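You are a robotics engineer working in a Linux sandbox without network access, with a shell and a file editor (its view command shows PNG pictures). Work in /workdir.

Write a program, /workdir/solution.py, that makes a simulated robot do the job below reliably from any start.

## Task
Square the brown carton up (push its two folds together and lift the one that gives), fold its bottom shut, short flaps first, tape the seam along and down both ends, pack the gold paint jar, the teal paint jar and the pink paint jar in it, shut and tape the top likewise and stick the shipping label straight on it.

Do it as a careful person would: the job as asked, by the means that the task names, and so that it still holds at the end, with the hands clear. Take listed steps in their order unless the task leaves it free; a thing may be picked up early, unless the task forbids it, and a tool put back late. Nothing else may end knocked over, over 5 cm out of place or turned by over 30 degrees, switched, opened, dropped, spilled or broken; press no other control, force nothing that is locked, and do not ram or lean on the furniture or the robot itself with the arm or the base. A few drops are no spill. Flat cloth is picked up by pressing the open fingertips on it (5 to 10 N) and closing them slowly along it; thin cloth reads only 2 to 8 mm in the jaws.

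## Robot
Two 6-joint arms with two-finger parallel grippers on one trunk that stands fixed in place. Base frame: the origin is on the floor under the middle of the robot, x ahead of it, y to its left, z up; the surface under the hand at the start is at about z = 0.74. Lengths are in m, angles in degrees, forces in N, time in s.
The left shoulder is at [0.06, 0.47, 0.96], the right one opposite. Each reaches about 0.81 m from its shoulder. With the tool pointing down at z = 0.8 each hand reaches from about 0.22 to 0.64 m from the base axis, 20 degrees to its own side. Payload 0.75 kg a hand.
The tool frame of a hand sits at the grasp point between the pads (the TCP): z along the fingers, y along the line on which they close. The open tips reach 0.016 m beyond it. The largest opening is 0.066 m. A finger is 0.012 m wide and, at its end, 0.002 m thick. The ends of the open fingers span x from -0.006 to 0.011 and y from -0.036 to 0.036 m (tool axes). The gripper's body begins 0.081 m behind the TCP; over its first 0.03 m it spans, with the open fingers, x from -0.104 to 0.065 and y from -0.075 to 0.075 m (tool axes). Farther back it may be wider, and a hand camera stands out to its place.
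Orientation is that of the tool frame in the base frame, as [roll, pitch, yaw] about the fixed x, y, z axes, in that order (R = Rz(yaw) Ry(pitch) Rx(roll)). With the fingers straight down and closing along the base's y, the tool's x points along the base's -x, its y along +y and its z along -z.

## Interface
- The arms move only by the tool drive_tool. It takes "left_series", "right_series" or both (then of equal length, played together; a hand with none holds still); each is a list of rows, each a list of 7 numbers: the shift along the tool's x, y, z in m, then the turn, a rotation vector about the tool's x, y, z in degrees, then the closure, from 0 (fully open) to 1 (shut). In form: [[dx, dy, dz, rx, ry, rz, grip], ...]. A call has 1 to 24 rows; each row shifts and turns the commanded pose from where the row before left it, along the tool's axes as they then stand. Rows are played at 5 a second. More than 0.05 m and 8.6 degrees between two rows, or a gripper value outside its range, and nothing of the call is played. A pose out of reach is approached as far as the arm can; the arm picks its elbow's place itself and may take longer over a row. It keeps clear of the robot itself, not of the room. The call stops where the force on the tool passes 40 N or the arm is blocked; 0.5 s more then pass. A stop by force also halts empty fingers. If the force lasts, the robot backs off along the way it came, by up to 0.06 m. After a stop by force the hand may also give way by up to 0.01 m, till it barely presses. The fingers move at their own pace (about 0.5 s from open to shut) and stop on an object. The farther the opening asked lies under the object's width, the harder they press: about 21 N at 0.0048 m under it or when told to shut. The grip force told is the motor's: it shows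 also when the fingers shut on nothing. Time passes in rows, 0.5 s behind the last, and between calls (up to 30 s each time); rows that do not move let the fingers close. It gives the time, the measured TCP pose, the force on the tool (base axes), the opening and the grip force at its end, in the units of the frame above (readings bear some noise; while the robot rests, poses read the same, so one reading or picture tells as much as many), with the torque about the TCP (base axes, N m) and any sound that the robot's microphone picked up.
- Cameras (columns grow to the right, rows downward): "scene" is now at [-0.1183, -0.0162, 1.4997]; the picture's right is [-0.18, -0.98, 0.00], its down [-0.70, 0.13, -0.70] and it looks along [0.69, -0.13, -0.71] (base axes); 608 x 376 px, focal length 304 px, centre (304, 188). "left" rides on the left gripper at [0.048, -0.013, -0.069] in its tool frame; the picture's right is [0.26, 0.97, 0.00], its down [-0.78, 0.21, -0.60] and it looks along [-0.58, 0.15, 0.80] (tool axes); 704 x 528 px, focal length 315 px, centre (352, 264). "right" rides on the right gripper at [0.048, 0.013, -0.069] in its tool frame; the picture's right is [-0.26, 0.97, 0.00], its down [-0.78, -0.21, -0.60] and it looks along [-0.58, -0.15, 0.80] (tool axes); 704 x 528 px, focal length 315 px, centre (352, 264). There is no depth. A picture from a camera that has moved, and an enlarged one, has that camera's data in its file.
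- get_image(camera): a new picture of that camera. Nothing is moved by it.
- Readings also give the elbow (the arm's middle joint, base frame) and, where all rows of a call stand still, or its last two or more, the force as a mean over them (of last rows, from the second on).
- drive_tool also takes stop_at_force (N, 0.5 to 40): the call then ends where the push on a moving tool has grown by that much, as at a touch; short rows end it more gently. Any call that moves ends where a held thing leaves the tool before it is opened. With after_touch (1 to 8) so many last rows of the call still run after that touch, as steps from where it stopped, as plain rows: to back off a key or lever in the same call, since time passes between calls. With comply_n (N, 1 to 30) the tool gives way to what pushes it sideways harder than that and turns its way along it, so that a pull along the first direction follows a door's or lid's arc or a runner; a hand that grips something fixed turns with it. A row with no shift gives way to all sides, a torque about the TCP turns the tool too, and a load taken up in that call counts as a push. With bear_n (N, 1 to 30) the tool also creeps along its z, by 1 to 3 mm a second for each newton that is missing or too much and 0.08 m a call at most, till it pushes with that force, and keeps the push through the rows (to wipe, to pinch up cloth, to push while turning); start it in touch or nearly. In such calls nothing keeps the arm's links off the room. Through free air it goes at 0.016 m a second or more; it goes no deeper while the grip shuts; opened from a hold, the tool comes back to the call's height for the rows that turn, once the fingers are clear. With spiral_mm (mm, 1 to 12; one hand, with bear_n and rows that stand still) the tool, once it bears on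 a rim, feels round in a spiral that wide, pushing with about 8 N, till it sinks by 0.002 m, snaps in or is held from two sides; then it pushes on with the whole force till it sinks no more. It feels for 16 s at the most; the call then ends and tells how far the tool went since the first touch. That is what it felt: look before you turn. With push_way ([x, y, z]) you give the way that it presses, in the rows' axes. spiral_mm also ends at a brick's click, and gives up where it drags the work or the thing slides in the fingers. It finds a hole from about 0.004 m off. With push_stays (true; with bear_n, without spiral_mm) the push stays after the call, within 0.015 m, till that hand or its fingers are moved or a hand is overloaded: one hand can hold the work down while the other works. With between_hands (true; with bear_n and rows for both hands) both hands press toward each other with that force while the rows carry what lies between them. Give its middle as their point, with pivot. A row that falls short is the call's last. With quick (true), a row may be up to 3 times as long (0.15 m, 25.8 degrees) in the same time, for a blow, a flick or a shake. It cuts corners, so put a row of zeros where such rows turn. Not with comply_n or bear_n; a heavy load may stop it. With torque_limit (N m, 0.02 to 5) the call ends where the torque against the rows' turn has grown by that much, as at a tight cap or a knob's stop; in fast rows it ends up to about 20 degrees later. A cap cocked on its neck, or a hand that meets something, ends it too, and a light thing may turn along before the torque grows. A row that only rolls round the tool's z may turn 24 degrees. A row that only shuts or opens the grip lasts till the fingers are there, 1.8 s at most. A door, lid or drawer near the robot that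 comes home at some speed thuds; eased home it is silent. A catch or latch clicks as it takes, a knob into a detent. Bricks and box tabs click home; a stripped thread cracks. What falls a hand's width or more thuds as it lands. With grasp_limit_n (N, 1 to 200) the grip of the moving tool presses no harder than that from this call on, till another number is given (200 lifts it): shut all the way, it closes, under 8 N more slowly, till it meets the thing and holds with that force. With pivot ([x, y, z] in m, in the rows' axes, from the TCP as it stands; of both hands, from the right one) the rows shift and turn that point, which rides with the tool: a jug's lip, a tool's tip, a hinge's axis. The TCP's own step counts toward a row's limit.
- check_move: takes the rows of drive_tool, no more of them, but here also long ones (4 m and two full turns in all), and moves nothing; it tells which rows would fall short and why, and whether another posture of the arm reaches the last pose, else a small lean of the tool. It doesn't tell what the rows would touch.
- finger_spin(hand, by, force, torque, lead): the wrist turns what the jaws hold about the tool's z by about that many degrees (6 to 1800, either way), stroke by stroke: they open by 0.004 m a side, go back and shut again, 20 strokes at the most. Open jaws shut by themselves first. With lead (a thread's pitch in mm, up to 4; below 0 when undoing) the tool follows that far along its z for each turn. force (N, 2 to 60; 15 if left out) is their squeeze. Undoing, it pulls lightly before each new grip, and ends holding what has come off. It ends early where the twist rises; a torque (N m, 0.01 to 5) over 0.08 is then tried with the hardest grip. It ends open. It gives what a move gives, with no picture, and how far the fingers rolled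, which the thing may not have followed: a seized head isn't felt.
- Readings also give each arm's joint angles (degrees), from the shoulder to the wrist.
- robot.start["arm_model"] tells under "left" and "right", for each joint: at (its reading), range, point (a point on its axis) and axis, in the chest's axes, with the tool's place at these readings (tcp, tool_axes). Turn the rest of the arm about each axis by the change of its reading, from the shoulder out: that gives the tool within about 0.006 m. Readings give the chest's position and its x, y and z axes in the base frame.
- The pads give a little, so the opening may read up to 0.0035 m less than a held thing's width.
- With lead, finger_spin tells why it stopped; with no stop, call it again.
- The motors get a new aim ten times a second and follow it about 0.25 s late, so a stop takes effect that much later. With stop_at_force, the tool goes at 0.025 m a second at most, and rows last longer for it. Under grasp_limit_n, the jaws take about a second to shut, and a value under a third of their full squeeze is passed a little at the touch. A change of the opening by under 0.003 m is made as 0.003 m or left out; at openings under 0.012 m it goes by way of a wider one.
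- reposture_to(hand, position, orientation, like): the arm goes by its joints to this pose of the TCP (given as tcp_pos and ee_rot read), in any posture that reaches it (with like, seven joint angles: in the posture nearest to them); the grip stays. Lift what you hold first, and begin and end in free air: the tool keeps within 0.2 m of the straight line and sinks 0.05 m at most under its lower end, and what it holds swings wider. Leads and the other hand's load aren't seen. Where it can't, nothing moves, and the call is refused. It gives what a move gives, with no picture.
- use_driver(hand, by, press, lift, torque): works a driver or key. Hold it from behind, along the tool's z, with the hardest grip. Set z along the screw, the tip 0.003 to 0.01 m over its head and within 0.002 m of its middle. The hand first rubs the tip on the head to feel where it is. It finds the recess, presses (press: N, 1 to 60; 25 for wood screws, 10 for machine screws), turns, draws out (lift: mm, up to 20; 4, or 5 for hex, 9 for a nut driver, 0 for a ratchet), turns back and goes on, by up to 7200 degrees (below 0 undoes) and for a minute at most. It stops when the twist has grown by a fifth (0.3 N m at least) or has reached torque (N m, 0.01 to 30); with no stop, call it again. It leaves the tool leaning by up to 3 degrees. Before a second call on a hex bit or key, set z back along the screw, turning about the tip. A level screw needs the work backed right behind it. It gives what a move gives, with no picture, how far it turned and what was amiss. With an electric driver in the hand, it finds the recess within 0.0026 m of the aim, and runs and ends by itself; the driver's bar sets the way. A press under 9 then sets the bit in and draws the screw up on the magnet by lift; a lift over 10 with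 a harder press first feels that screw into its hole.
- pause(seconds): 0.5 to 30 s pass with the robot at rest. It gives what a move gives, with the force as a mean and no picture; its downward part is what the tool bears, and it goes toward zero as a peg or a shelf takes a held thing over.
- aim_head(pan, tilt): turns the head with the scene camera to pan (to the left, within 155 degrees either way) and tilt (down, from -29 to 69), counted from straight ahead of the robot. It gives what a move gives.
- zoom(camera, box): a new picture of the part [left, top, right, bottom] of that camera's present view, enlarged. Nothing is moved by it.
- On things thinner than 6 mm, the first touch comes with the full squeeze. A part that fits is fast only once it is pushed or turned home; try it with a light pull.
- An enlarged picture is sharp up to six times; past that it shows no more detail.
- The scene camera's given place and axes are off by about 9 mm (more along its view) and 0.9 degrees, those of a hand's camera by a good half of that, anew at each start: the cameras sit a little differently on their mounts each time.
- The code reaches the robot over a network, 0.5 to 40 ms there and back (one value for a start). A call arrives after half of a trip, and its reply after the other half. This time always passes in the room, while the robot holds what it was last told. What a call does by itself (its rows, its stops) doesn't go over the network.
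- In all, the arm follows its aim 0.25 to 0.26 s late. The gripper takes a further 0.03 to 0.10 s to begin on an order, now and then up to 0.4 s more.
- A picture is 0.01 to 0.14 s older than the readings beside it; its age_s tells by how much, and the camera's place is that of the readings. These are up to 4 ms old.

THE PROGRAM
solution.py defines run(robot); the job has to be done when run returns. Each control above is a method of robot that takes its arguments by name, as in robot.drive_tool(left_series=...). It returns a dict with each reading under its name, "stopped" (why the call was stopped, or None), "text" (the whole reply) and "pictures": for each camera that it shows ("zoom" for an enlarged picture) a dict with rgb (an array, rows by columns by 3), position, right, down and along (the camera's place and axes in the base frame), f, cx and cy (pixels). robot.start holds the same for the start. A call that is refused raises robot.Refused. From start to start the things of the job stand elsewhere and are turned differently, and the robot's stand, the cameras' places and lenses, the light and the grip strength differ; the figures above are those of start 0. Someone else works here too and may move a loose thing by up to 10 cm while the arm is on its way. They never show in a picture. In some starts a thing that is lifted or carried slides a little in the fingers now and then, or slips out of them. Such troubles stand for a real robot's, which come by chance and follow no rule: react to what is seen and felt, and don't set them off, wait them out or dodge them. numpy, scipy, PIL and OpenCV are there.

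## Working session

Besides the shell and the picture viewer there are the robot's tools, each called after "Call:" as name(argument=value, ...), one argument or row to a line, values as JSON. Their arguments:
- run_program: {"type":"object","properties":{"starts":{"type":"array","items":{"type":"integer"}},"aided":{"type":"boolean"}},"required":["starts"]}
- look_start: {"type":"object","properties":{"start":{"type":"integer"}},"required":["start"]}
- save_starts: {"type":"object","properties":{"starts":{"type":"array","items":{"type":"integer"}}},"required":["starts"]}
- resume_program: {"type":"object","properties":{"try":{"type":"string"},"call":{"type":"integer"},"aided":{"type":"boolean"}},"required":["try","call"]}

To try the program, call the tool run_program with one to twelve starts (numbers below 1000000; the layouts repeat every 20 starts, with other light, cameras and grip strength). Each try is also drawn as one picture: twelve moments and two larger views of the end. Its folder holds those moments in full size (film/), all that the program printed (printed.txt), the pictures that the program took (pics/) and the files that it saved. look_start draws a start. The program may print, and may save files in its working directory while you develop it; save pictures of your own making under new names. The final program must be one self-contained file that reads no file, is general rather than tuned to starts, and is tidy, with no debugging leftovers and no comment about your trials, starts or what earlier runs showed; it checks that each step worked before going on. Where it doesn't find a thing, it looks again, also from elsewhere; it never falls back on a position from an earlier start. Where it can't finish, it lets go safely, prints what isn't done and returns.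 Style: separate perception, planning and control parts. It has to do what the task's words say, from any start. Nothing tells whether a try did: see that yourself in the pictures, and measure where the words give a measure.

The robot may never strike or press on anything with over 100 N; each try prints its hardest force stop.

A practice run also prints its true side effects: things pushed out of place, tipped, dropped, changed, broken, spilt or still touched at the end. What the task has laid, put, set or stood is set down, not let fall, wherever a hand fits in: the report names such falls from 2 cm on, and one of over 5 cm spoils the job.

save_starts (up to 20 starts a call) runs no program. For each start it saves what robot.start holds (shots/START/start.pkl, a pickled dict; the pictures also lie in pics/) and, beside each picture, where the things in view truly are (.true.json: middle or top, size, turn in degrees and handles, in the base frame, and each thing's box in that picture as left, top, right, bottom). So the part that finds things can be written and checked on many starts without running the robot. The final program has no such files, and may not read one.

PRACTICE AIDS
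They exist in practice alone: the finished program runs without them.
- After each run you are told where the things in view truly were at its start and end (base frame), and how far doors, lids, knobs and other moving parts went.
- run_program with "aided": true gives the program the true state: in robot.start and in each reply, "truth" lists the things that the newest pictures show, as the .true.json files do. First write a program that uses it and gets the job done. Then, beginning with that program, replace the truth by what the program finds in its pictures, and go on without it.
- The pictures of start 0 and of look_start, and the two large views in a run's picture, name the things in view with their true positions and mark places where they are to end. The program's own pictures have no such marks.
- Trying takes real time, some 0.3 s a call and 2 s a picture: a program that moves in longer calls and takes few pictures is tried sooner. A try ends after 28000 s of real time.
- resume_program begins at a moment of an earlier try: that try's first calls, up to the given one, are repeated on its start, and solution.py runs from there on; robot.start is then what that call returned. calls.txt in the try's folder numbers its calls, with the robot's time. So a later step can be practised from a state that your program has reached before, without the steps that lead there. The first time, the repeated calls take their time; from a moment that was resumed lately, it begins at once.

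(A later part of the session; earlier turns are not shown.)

```bash
cd /workdir && cat src/b_things.py && sed -n 300,366p src/f_job.py
```

```text
# ----- the things -------------------------------------------------------------------------------------
# A shape is a list of convex parts, each an array of its corners.

TABLE = 0.74
PLATE_FRONT, PLATE_REAR, PLATE_SIDE, PLATE_TOP = 0.18, -0.24, 0.605, 0.83
JARS = ("gold", "teal", "pink")
JAR_RADIUS, JAR_HEIGHT = 0.024, 0.064
LENGTH, WIDTH, DEPTH, FLAP, CARD = 0.22, 0.15, 0.096, 0.075, 0.0035
LABEL_LENGTH, LABEL_WIDTH, FEEDER_TOP = 0.114, 0.076, 0.815
LABEL_PINCH = -0.04


def block(xs, ys, zs):
    return np.array([(x, y, z) for x in xs for y in ys for z in zs], float)


def cylinder(x, y, radius, zs):
    return np.array([(x + radius * cos(a), y + radius * sin(a), z) for a in range(0, 360, 15) for z in zs])


def placed(pose, shape):
    return [pose @ part for part in shape]


def on_table(x, y, yaw=0.0, height=0.0):
    return Pose((x, y, TABLE + height), rz(yaw))


JAR = [cylinder(0, 0, 0.0238, (0.003, 0.043)), cylinder(0, 0, 0.0225, (0.05, JAR_HEIGHT))]
LABEL = [block((-LABEL_LENGTH / 2, LABEL_LENGTH / 2), (-LABEL_WIDTH / 2, LABEL_WIDTH / 2), (0,))]
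FEEDER = [block((-0.034, 0.086), (-0.06, 0.06), (TABLE - FEEDER_TOP, 0)), *LABEL]
LEAFLET = [np.array([(x, y, z) for x, z in ((0, 0), (0.134, 0.265)) for y in (-0.21, 0.21)])]
LEAFLET_BULK = [block((0.134 * k / 10, 0.19), (-0.21, 0.21), (0, 0.265 * (k + 0.5) / 10)) for k in range(10)]


def drooping_label(pinch, sag):
    """The label as it hangs, in three pieces, from a pinch on its near end."""
    piece = block((0, LABEL_LENGTH / 3), (-LABEL_WIDTH / 2, LABEL_WIDTH / 2), (0,))
    frame = pinch @ Pose((0, 0, 0), ry(15 + sag)) @ Pose((-LABEL_LENGTH / 2 - LABEL_PINCH, 0, 0))
    shape = []
    for bend in (15, 6, 0):
        shape.append(frame @ piece)
        frame = frame @ Pose((LABEL_LENGTH / 3, 0, 0), ry(bend))
    return shape


# The tape gun's frame: from the middle of the roller, x toward the nose, z up as the gun lies on the table.
GUN_AXIS_HEIGHT, GUN_MIDDLE = 0.029, vec(-0.14, 0.05, 0)
GUN_ROLL = [cylinder(-0.108, 0.06, 0.054, (-0.023, 0.025))]
GUN_RED = [cylinder(-0.108, 0.06, 0.037, (0.026,)), block((-0.291, -0.166), (0.0235, 0.0435), (-0.017, 0.017))]
GUN_STRIP = [cylinder(0, 0, 0.012, (-0.023, 0.025)),
             np.array([(x, y, z) for x, y in ((-0.064, 0.091), (-0.01, -0.007)) for z in (-0.023, 0.025)])]
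GUN = GUN_ROLL + GUN_RED + GUN_STRIP


def handle_grip(pitch, along, across, up):
    """The tool in the gun's frame."""
    return Pose((along, across, up), axes((sin(pitch), 0, -cos(pitch)), y=(0, -1, 0)))


# The gun is taken at 35 degrees. It may swing down in the jaws, at most till it rests against the hand.
TAKING_GRIP, SWUNG_GRIP = handle_grip(35, -0.195, 0.0315, -0.006), handle_grip(49, -0.206, 0.035, -0.008)

# How far the short and the long flaps of one end are folded in.
FLAPS_OPEN, SHORTS_IN, HALF_SHUT, FLAPS_SHUT = (0, 0), (93, 0), (93, 45), (93, 90)
STANDING, LYING, UPSIDE_DOWN = 0, -90, -180
FLAT_SKEW = 88.0


def wall_frame(kind, side, skew):
    """The middle of a wall's inner face, y outward. Side 1 is the left short wall and the far long one."""
    if kind == "short":
        return Pose((-side * LENGTH / 2, 0, 0), rz(90 * side - skew))
    return Pose(side * WIDTH / 2 * vec(sin(skew), cos(skew), 0), rz(90 - 90 * side))


HINGE_HEIGHT = {"short": DEPTH / 2 - 0.004, "long": DEPTH / 2}


@lru_cache(maxsize=64)
def carton_panels(skew, flaps, other_flaps):
    panels = []
    for index, (kind, span) in enumerate((("short", WIDTH), ("long", LENGTH))):
        flap = block((0.0025 - span / 2, span / 2 - 0.0025), (0, CARD), (0, FLAP))
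        parts = [block((-span / 2, span / 2), (0, CARD), (-DEPTH / 2, DEPTH / 2))]
        parts += [(Pose((0, 0, HINGE_HEIGHT[kind]), rx(angles[index])) @ flap) * (1, 1, end)
                  for end, angles in ((1, flaps), (-1, other_flaps))]
        panels += [wall_frame(kind, side, skew) @ part for side in (1, -1) for part in parts]
    return np.array(panels)


@dataclass(frozen=True)
class Carton:
    """The carton, resting on the table.

    Its frame lies in its middle, with x along the seam toward the right hand and z toward the end that is worked on.
    That end is up while it stands and toward the robot while it lies. Skew is how far it is from square.
    """

    x: float
    y: float
    heading: float = 0.0
    roll: float = STANDING
    skew: float = 0.0
    flaps: tuple = FLAPS_OPEN
    other_flaps: tuple = FLAPS_OPEN

    def but(self, **changes):
        return replace(self, **changes)

    def at(self, place):
        return self.but(x=place[0], y=place[1], heading=place[2])

    def toward(self, other, share):
        return self.but(**{name: getattr(self, name) + share * (getattr(other, name) - getattr(self, name))
                           for name in ("x", "y", "heading", "roll", "skew")})

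    @property
    def is_tube(self):
        """Whether the end that is not worked on is still open."""
        return self.other_flaps == FLAPS_OPEN

    @property
    def may_shear(self):
        """It does unless it lies flat or an end is shut."""
        return self.skew != FLAT_SKEW and FLAPS_SHUT not in (self.flaps, self.other_flaps)

    @property
    def place(self):
        return vec(self.x, self.y, self.heading)

    @property
    def p(self):
        return self.pose.p

    @cached_property
    def pose(self):
        R = rz(self.heading) @ ry(self.roll) @ rz(-90)
        return Pose((self.x, self.y, TABLE - (carton_panels(self.skew, self.flaps, self.other_flaps) @ R[2]).min()), R)

    @property
    def shape(self):
        return self.pose @ carton_panels(self.skew, self.flaps, self.other_flaps)

    @property
    def rim(self):
        return self.pose @ Pose((0, 0, DEPTH / 2))

    def hinge(self, kind, hand):
        """On the crease of the flap that this hand works: y outward, z along the open flap."""
        return self.pose @ wall_frame(kind, SIDE[hand], self.skew) @ Pose((0, CARD / 2, HINGE_HEIGHT[kind]))

    @property
    def floor(self):
        """While it lies: on the table under the middle of its lower wall, x away from the robot."""
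        return on_table(self.x, self.y, self.heading) @ Pose((0, WIDTH / 2 * sin(self.skew), 0))

    def skewed(self, skew):
        """While it lies: with another skew and the lower wall left in its place."""
        x, y, _ = self.floor @ (0, -WIDTH / 2 * sin(skew), 0)
        return self.but(x=x, y=y, skew=skew)
        arms, carton, room = self.arms, self.see_carton(), self.room()
        goal = plan_taping(room, carton.but(skew=0.0) if carton.may_shear else carton)
        way = turning(carton, goal, 4)
        if carton.skew > SQUARE_SKEW and self.overbends:
            overbent = plan_overbending(room, carton, self.overbends[0])
            way = turning(carton, overbent) + turning(overbent, goal)

        def held(hand):
            return [by_short_flap(step, hand, 10).shifted(0, 0, 0.004) for step in way] + [by_short_flap(goal, hand, 7)]

        arms.approach(OPEN, **both(lambda hand: [by_short_flap(carton, hand, 7, 0.06, 10), *held(hand)]))
        arms.move(**both(lambda hand: by_short_flap(carton, hand, 7, 0.045, 10)))
        arms.settle(*HANDS)
        self.carton_stayed()
        arms.move(**both(lambda hand: [by_short_flap(carton, hand, 7, 0, 10), SHUT, SHUT]), step=0.01)
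        for hand in HANDS:
            arms.hold(hand, "carton")
        arms.move(**both(held), step=0.012, swing=4)
        del self.overbends[:1]
        arms.move(**both(lambda hand: [OPEN, OPEN, by_short_flap(goal, hand, 7, 0.06, 10)]), step=0.012)
        arms.park()
        self.carton = goal
        skew = self.see_carton().skew
        require(abs(skew) <= SQUARE_SKEW * (1 if skew > 0 and self.overbends else 2), "the carton is not square")

    def tip_over(self):
        """A quarter turn between the fingertips of both hands."""
        arms, first = self.arms, self.see_carton({"roll": UPSIDE_DOWN})
        if first.roll == LYING:
            return
        last, slopes = plan_hug(self.room(), first)
        gaps = both(lambda hand: 0.0)

        def hugging(*points):
            return both(lambda hand: [hug(carton, hand, slopes[hand], gaps[hand] + gap, lift) for carton, gap, lift in points])

        way = [(step, -0.002, HUG_LIFT) for step in turning(first, last)]
        arms.approach(SHUT, **hugging((first, 0.04, 0.08), *way))
        arms.move(**hugging((first, 0.04, 0), (first, 0.018, 0)))
        arms.settle(*HANDS)
        self.carton_stayed()
        inward = both(lambda hand: SIDE[hand] * first.pose.R[:, 0])
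        arms.feel(0.04, together=True, **inward)
        gaps = both(lambda hand: (hugging((first, 0, 0))[hand][0].p - arms.want(hand).p) @ inward[hand])
        arms.move(**hugging((first, -0.002, 0)))
        self.carton = last
        arms.move(**hugging(*way, (last, -0.002, 0.002)), step=0.02, swing=7, between_hands=True, bear_n=9)
        arms.move(**hugging((last, 0.05, 0.002)), step=0.008)
        arms.move(**hugging((last, 0.06, 0.1)))
        arms.park()
        require(self.see_carton({"roll": UPSIDE_DOWN}).roll == LYING, "the carton does not lie on its side")

    # ----- shutting and taping ------------------------------------------------------------------------

    def fold_shorts(self):
        """Pushes both short flaps in, then breaks their creases by pinching each against its wall."""
        arms, carton = self.arms, self.see_carton()

        def pushing(*points):
            return both(lambda hand: [push_short(carton, hand, *point) for point in points])

        def pinching(*points):
            return both(lambda hand: [astride(carton, hand, *point) if isinstance(point, tuple) else point for point in points])

        arms.approach(closure(PUSHING_GAP), **pushing((-15, 0.06), (115,)))
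        arms.move(**pushing((-15, 0.04)))
        arms.settle(*HANDS)
```

```bash
cd /workdir && cat src/d_plan.py
```

```text
# =====================================================================================================
# Planning
# =====================================================================================================

DOWN = axes(-UP, y=(0, 1, 0))
FINGERTIP = vec(0.002, 0, 0.016)


def aimed(azimuth, tilt):
    """Fingers down, and tilted to point toward the azimuth."""
    return rz(azimuth) @ ry(-tilt) @ DOWN


def tip_at(point, R):
    """The tool's pose that puts the middle of the fingertips at the point."""
    return Pose(np.asarray(point) - R @ FINGERTIP, R)


def bearing(hand, point):
    return atan(*(point - shoulder(hand))[1::-1])


def stretch(hand, pose):
    return norm(pose @ (0, 0, -HAND) - shoulder(hand))


def eased(hand, pose, limit, pivot=FINGERTIP):
    """The pose, leant about a point of the tool toward the shoulder as far as the arm's reach needs it."""
    point = pose @ pivot
    axis = unit(np.cross(pose @ (0, 0, -HAND) - point, shoulder(hand) - point))
    leant = (Pose(point, turn(degrees * axis) @ pose.R) @ Pose(-pivot) for degrees in range(46))
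    return next((each for each in leant if stretch(hand, each) < limit), pose)


# ----- where the hands go at the carton ---------------------------------------------------------------

# A hand's tilt at a fold, and whether its long camera stalk points away from the robot (1) or toward it (-1).
OPENING_STANCES = {"left": (36, -1), "right": (33, 1)}
LEANING_SKEW, HELD_SKEW, HANGING_SKEW, SQUARE_SKEW = 37.0, 15.0, 28.0, 6.0
OVERBENT_SKEWS = (-65.0, -73.0, -80.0)


def at_fold(floor, hand, y, z, stance):
    """The shut fingers beside the lying carton, their thin edge along its fold."""
    tilt, facing = stance
    return floor @ tip_at((0, y, z), axes((0, -SIDE[hand] * sin(tilt), -cos(tilt)), x=(-facing, 0, 0)))


def fold_y(hand):
    return LENGTH / 2 if hand == "left" else -LENGTH / 2 - WIDTH


def beside_fold(floor, hand, gap, z, stances=OPENING_STANCES):
    return at_fold(floor, hand, fold_y(hand) + SIDE[hand] * gap, z, stances[hand])


def on_arc(floor, angle, push=0.0, inward=0.0, z=0.007):
    """The right hand in the fold that rises."""
    radius = WIDTH - inward
    return at_fold(floor, "right", -LENGTH / 2 - 0.002 - radius * cos(angle) + push, z + radius * sin(angle),
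                   OPENING_STANCES["right"])


def raising(floor, angle, along, z=0.0):
    """The left hand in its fold, which it lifts along the wall's slope."""
    point = LENGTH / 2 + 0.0015 - along * cos(angle) + 0.002 * sin(angle), z + along * sin(angle)
    return at_fold(floor, "left", *point, (np.interp(along, (0, 0.015, 0.035, 0.06), (36, 42, 50, 58)), -1))


def pinch(carton, hand, out, back=0.0, tilt=None, slant=0.0, aside=0.0, deep=0.02):
    """The grip on the edge of a short flap that is bent out. The hand tilts outward and slants along the edge."""
    s, tilt = SIDE[hand], out if tilt is None else tilt
    edge = carton.hinge("short", hand) @ Pose((0, 0, 0), rx(-out)) @ Pose((s * aside, 0, FLAP), rx(out - tilt))
    z = vec(-s * sin(slant), 0, -cos(slant))
    return edge @ Pose((deep - back) * z, axes(z, y=(0, s, 0)))


def by_short_flap(carton, hand, out, back=0.0, tilt=None):
    """The grip by which the standing carton is carried."""
    return pinch(carton, hand, out, back, tilt, slant=0 if hand == "left" else -18)


def shoving(lying, by, up=0.0):
    """The open jaws against the edge of the lying carton's upper flap."""
    edge = lying.pose @ (0, WIDTH / 2 * cos(lying.skew) - 0.018, DEPTH / 2 + FLAP + 0.012 - by)
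    return tip_at(edge + up * UP, aimed(lying.heading, 8))


def shoved(lying, by):
    return lying.but(x=lying.x + by * cos(lying.heading), y=lying.y + by * sin(lying.heading))


def standing_up(lying, standing):
    """The left hand's ways to the lying carton's near flap and round with it. Its grip takes out some skew."""
    def grip(carton, out, back=0.0):
        return pinch(carton, "left", out, back, slant=44, aside=0.027, deep=0.028)

    cartons = turning(lying.but(skew=min(lying.skew, HELD_SKEW)), standing)
    outward = 0.008 * lying.hinge("short", "left").R[:, 1] * lying.is_tube
    return ([Pose(grip(lying, 0, back).p + outward + up * UP, grip(cartons[0], 0).R) for back, up in ((0.075, 0.01), (0.06, 0), (0, 0))],
            [grip(carton, 1.5 * k).shifted(0, 0, up) for k, (carton, up) in
             enumerate(zip(cartons, (0.01, 0.025, 0.03, 0.03, 0.03, 0.03, 0.022)))])


def turning(first, last, count=6):
    return [first.toward(last, k / count) for k in range(count + 1)]


PUSHING_GAP = 0.045


def astride(carton, hand, y, z, lean=0.0):
    """The open jaws astride a short wall and its flap; the hand's cameras stay above the long flaps."""
    return carton.hinge("short", hand) @ tip_at((-0.018, y, z), rx(-lean) @ axes((-sin(12), 0, -cos(12)), x=(1, 0, 0)))


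def push_short(carton, hand, angle, up=0.0, lean=23.0):
    """The outer finger's pad on a short flap that is folded in by the angle. The pad keeps the walls from giving way."""
    pad = rx(angle) @ (0, CARD / 2, 0.05)
    return astride(carton, hand, pad[1] - PUSHING_GAP / 2 * cos(lean), pad[2] + PUSHING_GAP / 2 * sin(lean) + up, lean)


HOLD_AT, HOLDING_GAP = -0.045, 0.048


def on_seam(carton, across, z):
    """The left hand over the seam, its jaws across it."""
    rim = carton.rim
    R = eased("left", tip_at(rim @ (HOLD_AT, 0, -0.013), aimed(rim.yaw - 22, 30)), 0.575).R
    return tip_at(rim @ (HOLD_AT, across, z), R)


def push_long(carton, hand, angle, up=0.0):
    """The outer finger's pad on a long flap that is folded in by the angle; the inner finger stays above both flaps."""
    hinge = carton.hinge("long", hand)
    if hand == "left":
        R, along, gap = turn(-30 * hinge.R[:, 0]) @ on_seam(carton, 0, 0).R, HOLD_AT + 0.01, FULL_OPENING
    else:
        R, along, gap = hinge.R @ rz(28) @ axes((0, -sin(41), -cos(41)), x=(1, 0, 0)), -HOLD_AT - 0.04, HOLDING_GAP
    pad = hinge @ (rx(angle) @ (along, CARD / 2, np.interp(angle, (0, 50), (0.057, 0.052))) + up * UP)
    return tip_at(pad - np.sign(R[:, 1] @ hinge.R[:, 1]) * R[:, 1] * gap / 2, R)


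def beside_seam(carton, along, across, z):
    """The left hand on its flap, leaning out of the tape gun's way."""
    return carton.rim @ tip_at((along, across, z), rx(-45) @ aimed(0, 10))


HUG_LIFT = 0.028


def hug(carton, hand, slope, gap, lift=0.0):
    """The shut fingers on a short wall, for the quarter turn from upside down to lying; half way they slope so far down.

    They bear near the edge that ends on top, so that the carton's own weight turns it the right way.
    """
    out, down = vec(-SIDE[hand], 0, 0), unit((0, -1, 1))
    R = axes(down * sin(slope) - out * cos(slope), x=down + out)
    point = out * (LENGTH / 2 + CARD + gap) + (0, 0.048, 0)
    return (carton.pose @ Pose(point - R @ (-0.006, 0, 0.016), R)).shifted(0, 0, lift)


# ----- the jars ---------------------------------------------------------------------------------------

JAR_GRIP = 0.061
# Where each jar is let down and where it ends, along and across the seam, and the hand's azimuth and tilt.
BERTHS = (((0, 0.036), (-0.002, 0.053), 0, 15), ((0, -0.036), (-0.002, -0.053), 180, 15), ((0.024, 0), (0.006, 0), 180, 8))


def jar_grip(foot, azimuth, tilt, up=0.0):
    return Pose(foot + (JAR_GRIP + up) * UP, aimed(azimuth, tilt))


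def tilt_for(hand, *feet):
    """The least tilt with which the hand reaches jars at these places."""
    return min(range(0, 46, 5), key=lambda tilt: max(
        0.575, *(stretch(hand, jar_grip(foot, bearing(hand, foot), tilt, up)) for foot in feet for up in (0, 0.09))))


def in_berth(carton, berth, spot, up):
    floor = carton.pose @ (*spot, 0)
    return jar_grip(vec(*floor[:2], TABLE + CARD), carton.heading + berth[2], berth[3], up)


# ----- the tape gun -----------------------------------------------------------------------------------

def gun_pickup(gun, askew=16):
    """The ways down to the handle, up with the gun on its nose, and round till its roll faces the work.

    The hand keeps askew to the arm by that much, so that the wrist is never straight.
    """
    grip = gun @ TAKING_GRIP.p
    yaw = max(gun.yaw, bearing("right", grip) + askew)

    def at(pitch, swing=0.0, up=0.0, lag=0.0):
        nose = rz(yaw + swing) @ ry(pitch) @ (vec(0.012, 0.0315, -GUN_AXIS_HEIGHT) - TAKING_GRIP.p)
        return Pose((*grip[:2], TABLE - nose[2] + up), rz(yaw + swing) @ ry(lag) @ TAKING_GRIP.R)

    return ([at(0, up=0.065), at(0)], [at(pitch, pitch / 2) for pitch in (10, 20, 30, 34)],
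            [at(pitch, swing, up, pitch - 26) for pitch, swing, up in
             ((50, 35, 0.05), (65, 70, 0.1), (65, 100, 0.14), (65, 130, 0.14))])


def roller_at(carton, along, z, lean, across=0.0):
    """The gun's frame with the roller over the seam; the handle leans toward the robot."""
    return carton.rim @ Pose((along, across + 0.004, z), ry(-lean) @ np.column_stack([(0, 0, -1), (1, 0, 0), (0, -1, 0)]))


def taping(carton, grip, *point):
    """The right hand that holds the gun so; at full stretch the robot would take its own friction for a collision."""
    return eased("right", roller_at(carton, *point) @ grip, 0.57, grip.inverse().p)


def far_wall_lookout(carton):
    """From here the right hand's camera sees the wall that the head does not."""
    return carton.rim @ Pose((0.22, -0.07, 0.1), aimed(150, 0))


TAPE_ROUTE = ((0.17, 0.03, -10), (0.15, -0.025, -25), (0.11, -0.025, -25), (0.1, 0.035, 8), (0.1, 0.01, 8),
              (-0.095, 0.01, 8), (-0.145, 0.025, 50), (-0.145, -0.015, 68), (-0.12, -0.045, 66), (-0.16, 0.06, 15))


# ----- the label --------------------------------------------------------------------------------------

def label_grip(label, tilt, along=0.0, up=0.0, azimuth=0.0):
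    """The jaws above and below the label's near end, the hand's long camera stalk to the left."""
    R = rz(azimuth) @ ry(tilt) @ axes((1, 0, 0), y=-UP)
    return label @ tip_at((LABEL_PINCH + along, 0, up), R)


def label_place(carton):
    """On the left half of the top, lying along the seam."""
    return carton.rim @ Pose((0, 0.031, 0.002))


def label_shown(carton):
    """Held so far aside, the hanging label shows against the carton's top when seen from the head."""
    return label_place(carton).shifted(-0.045, 0, 0)


def label_pinch(place, along=0.017, up=0.07):
    return place @ Pose((LABEL_PINCH + along, 0, up))


def laying(place, correction, azimuth, along=0.017, up=0.07):
    """The hand that holds the label over its place; it tilts more as it comes down."""
    return label_grip(label_pinch(place, along, up) @ correction, 20 - 80 * up, -LABEL_PINCH, 0, azimuth)


def on_label(label, along, across, z):
    return label @ tip_at((along, across, z), rz(135) @ aimed(0, 25))


# ----- room to move -----------------------------------------------------------------------------------

# Balls (x, y, z, radius) that fill a hand, in its tool frame, and the tape gun, in its own.
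HAND_BALLS = np.array([(0, 0.057, -0.092, 0.02), (0, -0.057, -0.092, 0.02), (0, 0.025, -0.098, 0.028),
                       (0, -0.025, -0.098, 0.028), (-0.082, 0, -0.108, 0.03), (-0.045, 0, -0.11, 0.026),
                       (-0.03, 0.04, -0.1, 0.022), (-0.03, -0.04, -0.1, 0.022),
                       (0.052, 0.013, -0.072, 0.014), (0.052, -0.013, -0.072, 0.014), (0, 0, -0.14, 0.035),
                       (0, 0, -0.2, 0.045), (0.002, 0, -0.045, 0.022), (0.002, 0, -0.015, 0.012), (0.002, 0, 0.01, 0.004)])
GUN_BALLS = np.array([(-0.108 + 0.028 * cos(a), 0.06 + 0.028 * sin(a), 0, 0.031) for a in range(0, 360, 60)]
                     + [(x, 0.033, 0, 0.019) for x in (-0.18, -0.23, -0.275)] + [(0, 0, z, 0.015) for z in (-0.015, 0.015)])


def balls_at(pose, balls):
    return np.column_stack([pose @ balls[:, :3], balls[:, 3]])


def arm_balls(hand, pose, joints):
    """The hand and the forearm."""
    wrist = pose @ (0, 0, -HAND)
    elbow = shoulder(hand) + rz(-SIDE[hand] * joints[0]) @ ry(joints[1] + ELBOW_OFFSET) @ UP * UPPER_ARM
    forearm = [(*(wrist + share * (elbow - wrist)), 0.035) for share in (0.25, 0.5)]
    return np.vstack([balls_at(pose, HAND_BALLS), forearm])


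def carton_balls(carton):
    corners = carton.shape[:, [0, 1, 4, 5]]
    points = np.concatenate([corners, (corners + corners[:, [2, 3, 0, 1]]) / 2]).reshape(-1, 3)
    return np.column_stack([points, np.zeros(len(points))])


def shortfall(have, comfortable):
    return np.maximum(0.0, 1 - have / comfortable) ** 2


class Room:
    """What stands about on the table, as columns, and how hard it makes a move."""

    CELL, CORNER, CELLS = 0.008, vec(0.0, -0.9, TABLE), (110, 230, 40)

    def __init__(self, shape, table_edge):
        self.table_edge = table_edge
        heights = np.zeros(self.CELLS[:2], np.float32)
        for part in sorted(shape, key=lambda part: part[:, 2].max()):
            corners = np.int32((part[:, 1::-1] - self.CORNER[1::-1]) / self.CELL * 16)
            cv2.fillConvexPoly(heights, cv2.convexHull(corners), part[:, 2].max() - TABLE, cv2.LINE_8, 4)
        solid = np.arange(self.CELLS[2]) * self.CELL < heights[..., None]
        self.distance = (ndimage.distance_transform_edt(~solid) - ndimage.distance_transform_edt(solid)) * self.CELL

    def gap(self, balls, plate_factor=1.0):
        """The least gap to anything; that to the robot's own base plate counts with a factor."""
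        things = ndimage.map_coordinates(self.distance, ((balls[:, :3] - self.CORNER) / self.CELL).T, order=1, mode="nearest")
        beyond = balls[:, [0, 2]] - (PLATE_FRONT, PLATE_TOP)
        plate = np.linalg.norm(np.maximum(beyond, 0), axis=1) + np.minimum(beyond.max(1), 0)
        return np.minimum(things - balls[:, 3], plate_factor * (plate - balls[:, 3])).min()

    def carton_strain(self, *cartons):
        """About 1 where the carton touches something or comes near to falling off the table."""
        return max(shortfall(self.gap(carton_balls(carton), 0.5), 0.018) + shortfall(carton.x - self.table_edge - 0.065, 0.025)
                   for carton in cartons)

    def strain(self, hand, poses, grip=None, comfortable=0.025):
        """About 1 where the arm, going through the poses, touches something or is at the end of its reach or a joint."""
        options = postures(hand, poses)
        balls = [arm_balls(hand, pose, joints) for pose, joints in zip(poses, options[0])]
        balls += [balls_at(pose @ grip.inverse(), GUN_BALLS) for pose in poses if grip is not None]
        return (shortfall(self.gap(np.vstack(balls), 2), comfortable)
                + shortfall(0.602 - max(stretch(hand, pose) for pose in poses), 0.025)
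                + shortfall(max(map(joint_spare, options)), 12) + shortfall(least_bend(options[0]), 15))

    def both(self, way):
        return sum(self.strain(hand, way(hand)) for hand in HANDS)


def easiest(strain, usual, steps):
    """The numbers near the usual ones with the least strain."""
    def score(x):
        return -strain(x) - 0.004 * np.sum(((x - usual) / steps) ** 2)

    best, top = climb(score, usual, steps, 2)
    if top > -0.15:
        return best
    scattered = usual + steps * np.random.default_rng(0).uniform(-3.5, 3.5, (60 * len(usual), len(usual)))
    fits = [(best, top)] + [climb(score, start, steps, 2) for start in sorted(scattered, key=score)[-2:]]
    return max(fits, key=lambda result: result[1])[0]


# ----- the ways to and from the work ------------------------------------------------------------------

CLEAR_HEIGHT = 1.03
PARKED = vec(-45, -20, 85)


def raised(hand, joints):
    """The joints that hold the hand as these do, but above everything on the table."""
    pose = tool_at(hand, joints)
    balls = balls_at(pose, HAND_BALLS)
    pose = pose.shifted(0, 0, max(0.0, CLEAR_HEIGHT - (balls[:, 2] - balls[:, 3]).min()))
    wrist = pose @ (0, 0, -HAND) - shoulder(hand)
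    excess = norm(wrist[:2]) - np.sqrt(0.575 ** 2 - wrist[2] ** 2)
    pose = pose.shifted(-unit(wrist * (1, 1, 0)) * max(0.0, excess))
    return np.clip(joints_near(hand, pose, joints), JOINT_RANGE[:, 0] + 3, JOINT_RANGE[:, 1] - 3)


def lookout(hand):
    """From here the hand's camera overlooks its half of the table."""
    return Pose((0.28, 0.25 * SIDE[hand], 1.12), DOWN)


def way_out(hand, joints):
    """Up, and out to the side, where the arm hides nothing."""
    up = raised(hand, joints)
    return [up, np.r_[PARKED, up[3:]]]


def rows_between(hand, first, last, pace):
    """How many rows it takes to turn the joints evenly from the first to the last."""
    poses = [tool_at(hand, first + k / 8 * (last - first)) for k in range(9)]
    steps = [before.inverse() @ after for before, after in zip(poses, poses[1:])]
    return int(max(np.abs(last - first).max() / 9, *(8 * max(norm(s.p) / 0.042, norm(turn_of(s.R)) / 7.5) for s in steps)) / pace) + 1


def posture_for(hand, path):
    """Joints for the first pose from which the path can be played, with the forearm twisted little if that will do."""
    return max(postures(hand, between(path)), key=lambda joints: min(joint_spare(joints), 20) - abs(joints[0, 3]) / 30)[0]


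def way_in(hand, path):
    """From the side to the first pose of a path."""
    joints = posture_for(hand, path)
    return way_out(hand, joints)[::-1] + [joints]


# ----- the places at which the work is done -----------------------------------------------------------

def plan_parking(room, bare, foot):
    """The nearest spot out of the work's way for a jar; bare tells how much of a spot's ground is bare table."""
    spots = [vec(x, y, TABLE) for x in np.arange(room.table_edge + 0.06, 0.5, 0.02) for y in np.arange(0.3, 0.8, 0.02)]
    free = [spot for spot in spots if room.gap(np.array([(*spot[:2], TABLE + 0.03, 0)])) > 0.075 and bare(spot) > 0.9]
    return min(free, key=lambda spot: norm(spot - foot) + abs(spot[0] - 0.36), default=None)


def reaching_strain(room, lying):
    way = standing_up(lying, lying)[0]
    return room.carton_strain(lying) + room.strain("left", way + [way[1].toward(way[2], 0.6)])


def plan_shove(room, lying):
    """How far the lying carton is pushed away from the robot for the hand to get at it, and the strain with that."""
    strains = {by: reaching_strain(room, shoved(lying, by)) + 0.1 * (by > 0) + by for by in (0, 0.02, 0.035, 0.05)}
    return min(strains.items(), key=lambda item: item[1])


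def opening_strain(room, flat, along):
    floor = flat.floor @ Pose((along, 0, 0))
    ways = {"left": [beside_fold(floor, "left", 0.018, 0), raising(floor, 80, 0.035), raising(floor, 115, 0.06)],
            "right": [beside_fold(floor, "right", 0.018, 0), on_arc(floor, 60), on_arc(floor, 115)]}
    return (room.carton_strain(flat, flat.skewed(-26.0)) + room.both(ways.get) + shortfall(0.045 - abs(along), 0.035)
            + plan_shove(room, flat.skewed(LEANING_SKEW))[1])


def plan_opening(room, flat):
    """Where the flat carton is opened, which is where it lies if that will do, and how far along the folds."""
    along = easiest(lambda x: opening_strain(room, flat, x[0]), vec(0), vec(0.01))[0]
    here = opening_strain(room, flat, along)
    if here < 0.25:
        return flat, along
    usual = vec(np.clip(flat.x, 0.38, 0.43), max(flat.y, -0.19), -5, 0)
    best = easiest(lambda x: opening_strain(room, flat.at(x), x[3]), usual, vec(0.02, 0.04, 8, 0.015))
    return (flat, along) if here < opening_strain(room, flat.at(best), best[3]) + 0.1 else (flat.at(best), best[3])


def sliding_strain(room, flat, goal, stances, along):
    floors = [carton.floor @ Pose((along, 0, 0)) for carton in (flat, goal)]
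    return shortfall(0.1 - abs(along), 0.04) + room.both(
        lambda hand: [beside_fold(floor, hand, 0.016, 0, stances) for floor in floors])


def plan_sliding(room, flat, goal):
    """The two hands' stances, and their place along the folds."""
    def plan(x, facing):
        return {"left": (x[0], facing), "right": (x[1], 1)}, x[2]

    plans = [plan(easiest(lambda x: sliding_strain(room, flat, goal, *plan(x, facing)), vec(22, 22, 0), vec(5, 5, 0.02)), facing)
             for facing in (1, -1)]
    return min(plans, key=lambda each: round(sliding_strain(room, flat, goal, *each), 1))


def carrying_strain(room, carton):
    return room.both(lambda hand: [by_short_flap(carton, hand, 10, 0.045)])


def standing_strain(room, lying, standing):
    return (room.carton_strain(*turning(lying, standing, 3)[1:]) + room.strain("left", standing_up(lying, standing)[1])
            + carrying_strain(room, standing) + (0 if lying.is_tube else packing_strain(room, standing)))


def plan_standing(room, lying):
    """Where the lying carton is stood up."""
    standing = lying.but(roll=STANDING, skew=HANGING_SKEW if lying.is_tube else 0.0)
    usual = vec(0.36, -0.02, 25) if lying.is_tube else vec(0.37, 0.03, 10)
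    return standing.at(easiest(lambda x: standing_strain(room, lying, standing.at(x)), usual, vec(0.015, 0.03, 6)))


def plan_overbending(room, carton, skew):
    """Where the carton is bent to that skew."""
    bent = carton.but(skew=skew)
    return bent.at(easiest(lambda x: room.carton_strain(bent.at(x)) + carrying_strain(room, bent.at(x)),
                           vec(0.37, -0.05, 25 + skew / 2), vec(0.015, 0.03, 6)))


def taping_strain(room, carton):
    shut = carton.but(flaps=FLAPS_SHUT)
    left = [push_long(carton, "left", -18, 0.045), push_long(carton, "left", 66), on_seam(shut, 0, -0.013),
            beside_seam(shut, 0, 0.05, 0)]
    right = [push_long(carton, "right", -18, 0.045), push_long(carton, "right", 58)]
    return (room.carton_strain(carton) + room.strain("left", left) + room.strain("right", right)
            + room.strain("right", [roller_at(shut, *point) @ SWUNG_GRIP for point in TAPE_ROUTE], SWUNG_GRIP)
            + carrying_strain(room, carton)
            + room.both(lambda hand: [push_short(carton, hand, -15, 0.04), push_short(carton, hand, 115)])
            + room.both(lambda hand: [astride(carton, hand, -0.015, z) for z in (0.055, -0.025)]))


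def hug_strain(room, first, last, slopes):
    way = turning(first, last, 4)
    return room.carton_strain(*way) + sum(
        room.strain(hand, [hug(step, hand, slope, gap, lift) for step, gap, lift in
                           zip(way, (0.035, 0, 0, 0, 0.035), (0, HUG_LIFT, HUG_LIFT, HUG_LIFT, 0))])
        for hand, slope in zip(HANDS, slopes))


def lying_after(taped):
    """The carton with its taped end up, told from its open end."""
    return taped.but(roll=UPSIDE_DOWN, flaps=FLAPS_OPEN, other_flaps=FLAPS_SHUT)


def plan_taping(room, carton):
    """Where the standing carton is shut and taped."""
    def strain(x):
        tipping = room.both(lambda hand: [hug(lying_after(carton.at(x)), hand, 42, 0.035)])
        return taping_strain(room, carton.at(x)) + (tipping if carton.is_tube else 0)

    return carton.at(easiest(strain, vec(0.385, -0.11, 52), vec(0.015, 0.03, 5)))


def packing_strain(room, carton):
    return sum(room.strain("left", [in_berth(carton, berth, berth[0], 0.19), in_berth(carton, berth, berth[1], 0)])
               for berth in BERTHS)


def plan_jar_azimuth(room, carton, berth, foot):
    """The hand's azimuth at the jar, from which it gets to the berth within its joints' range."""
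    def strain(azimuth):
        way = [jar_grip(foot, azimuth, berth[3], up) for up in (0, 0.19)] + [in_berth(carton, berth, berth[0], 0.19)]
        return room.strain("left", between(way, 0.1, 30)) + 0.05 * (wrap(azimuth - carton.heading - berth[2]) / 180) ** 2

    return min(range(-180, 180, 15), key=strain)


def plan_hug(room, carton):
    """Where the upside-down carton is laid on its side, and the two hands' slopes for it."""
    lying = carton.but(roll=LYING)

    def strain(x):
        return hug_strain(room, carton, lying.at(x), x[3:]) + reaching_strain(room, lying.at(x))

    best = max((easiest(strain, vec(0.4, -0.03, 10, slope, 42), vec(0.015, 0.04, 8, 3, 3)) for slope in (32, 48)),
               key=lambda x: -strain(x))
    return lying.at(best), dict(zip(HANDS, best[3:]))


def label_route(label, carton, tilt, azimuth):
    taking = ((0.03, 0.06), (0.03, 0.012), (-0.045, 0), (0.02, 0), (-0.06, 0.03), (-0.11, 0.05), (-0.11, 0.11))
    return ([label_grip(label, tilt, *point, azimuth) for point in taking]
            + [laying(label_shown(carton), Pose((0, 0, 0)), azimuth), label_grip(label_place(carton), 20, 0, 0, azimuth)])


def plan_label(room, label, carton):
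    """The hand's tilt and azimuth for taking the label."""
    return easiest(lambda x: room.strain("left", label_route(label, carton, *x)[:-1], comfortable=0.02), vec(15, 0), vec(3, 4))
```

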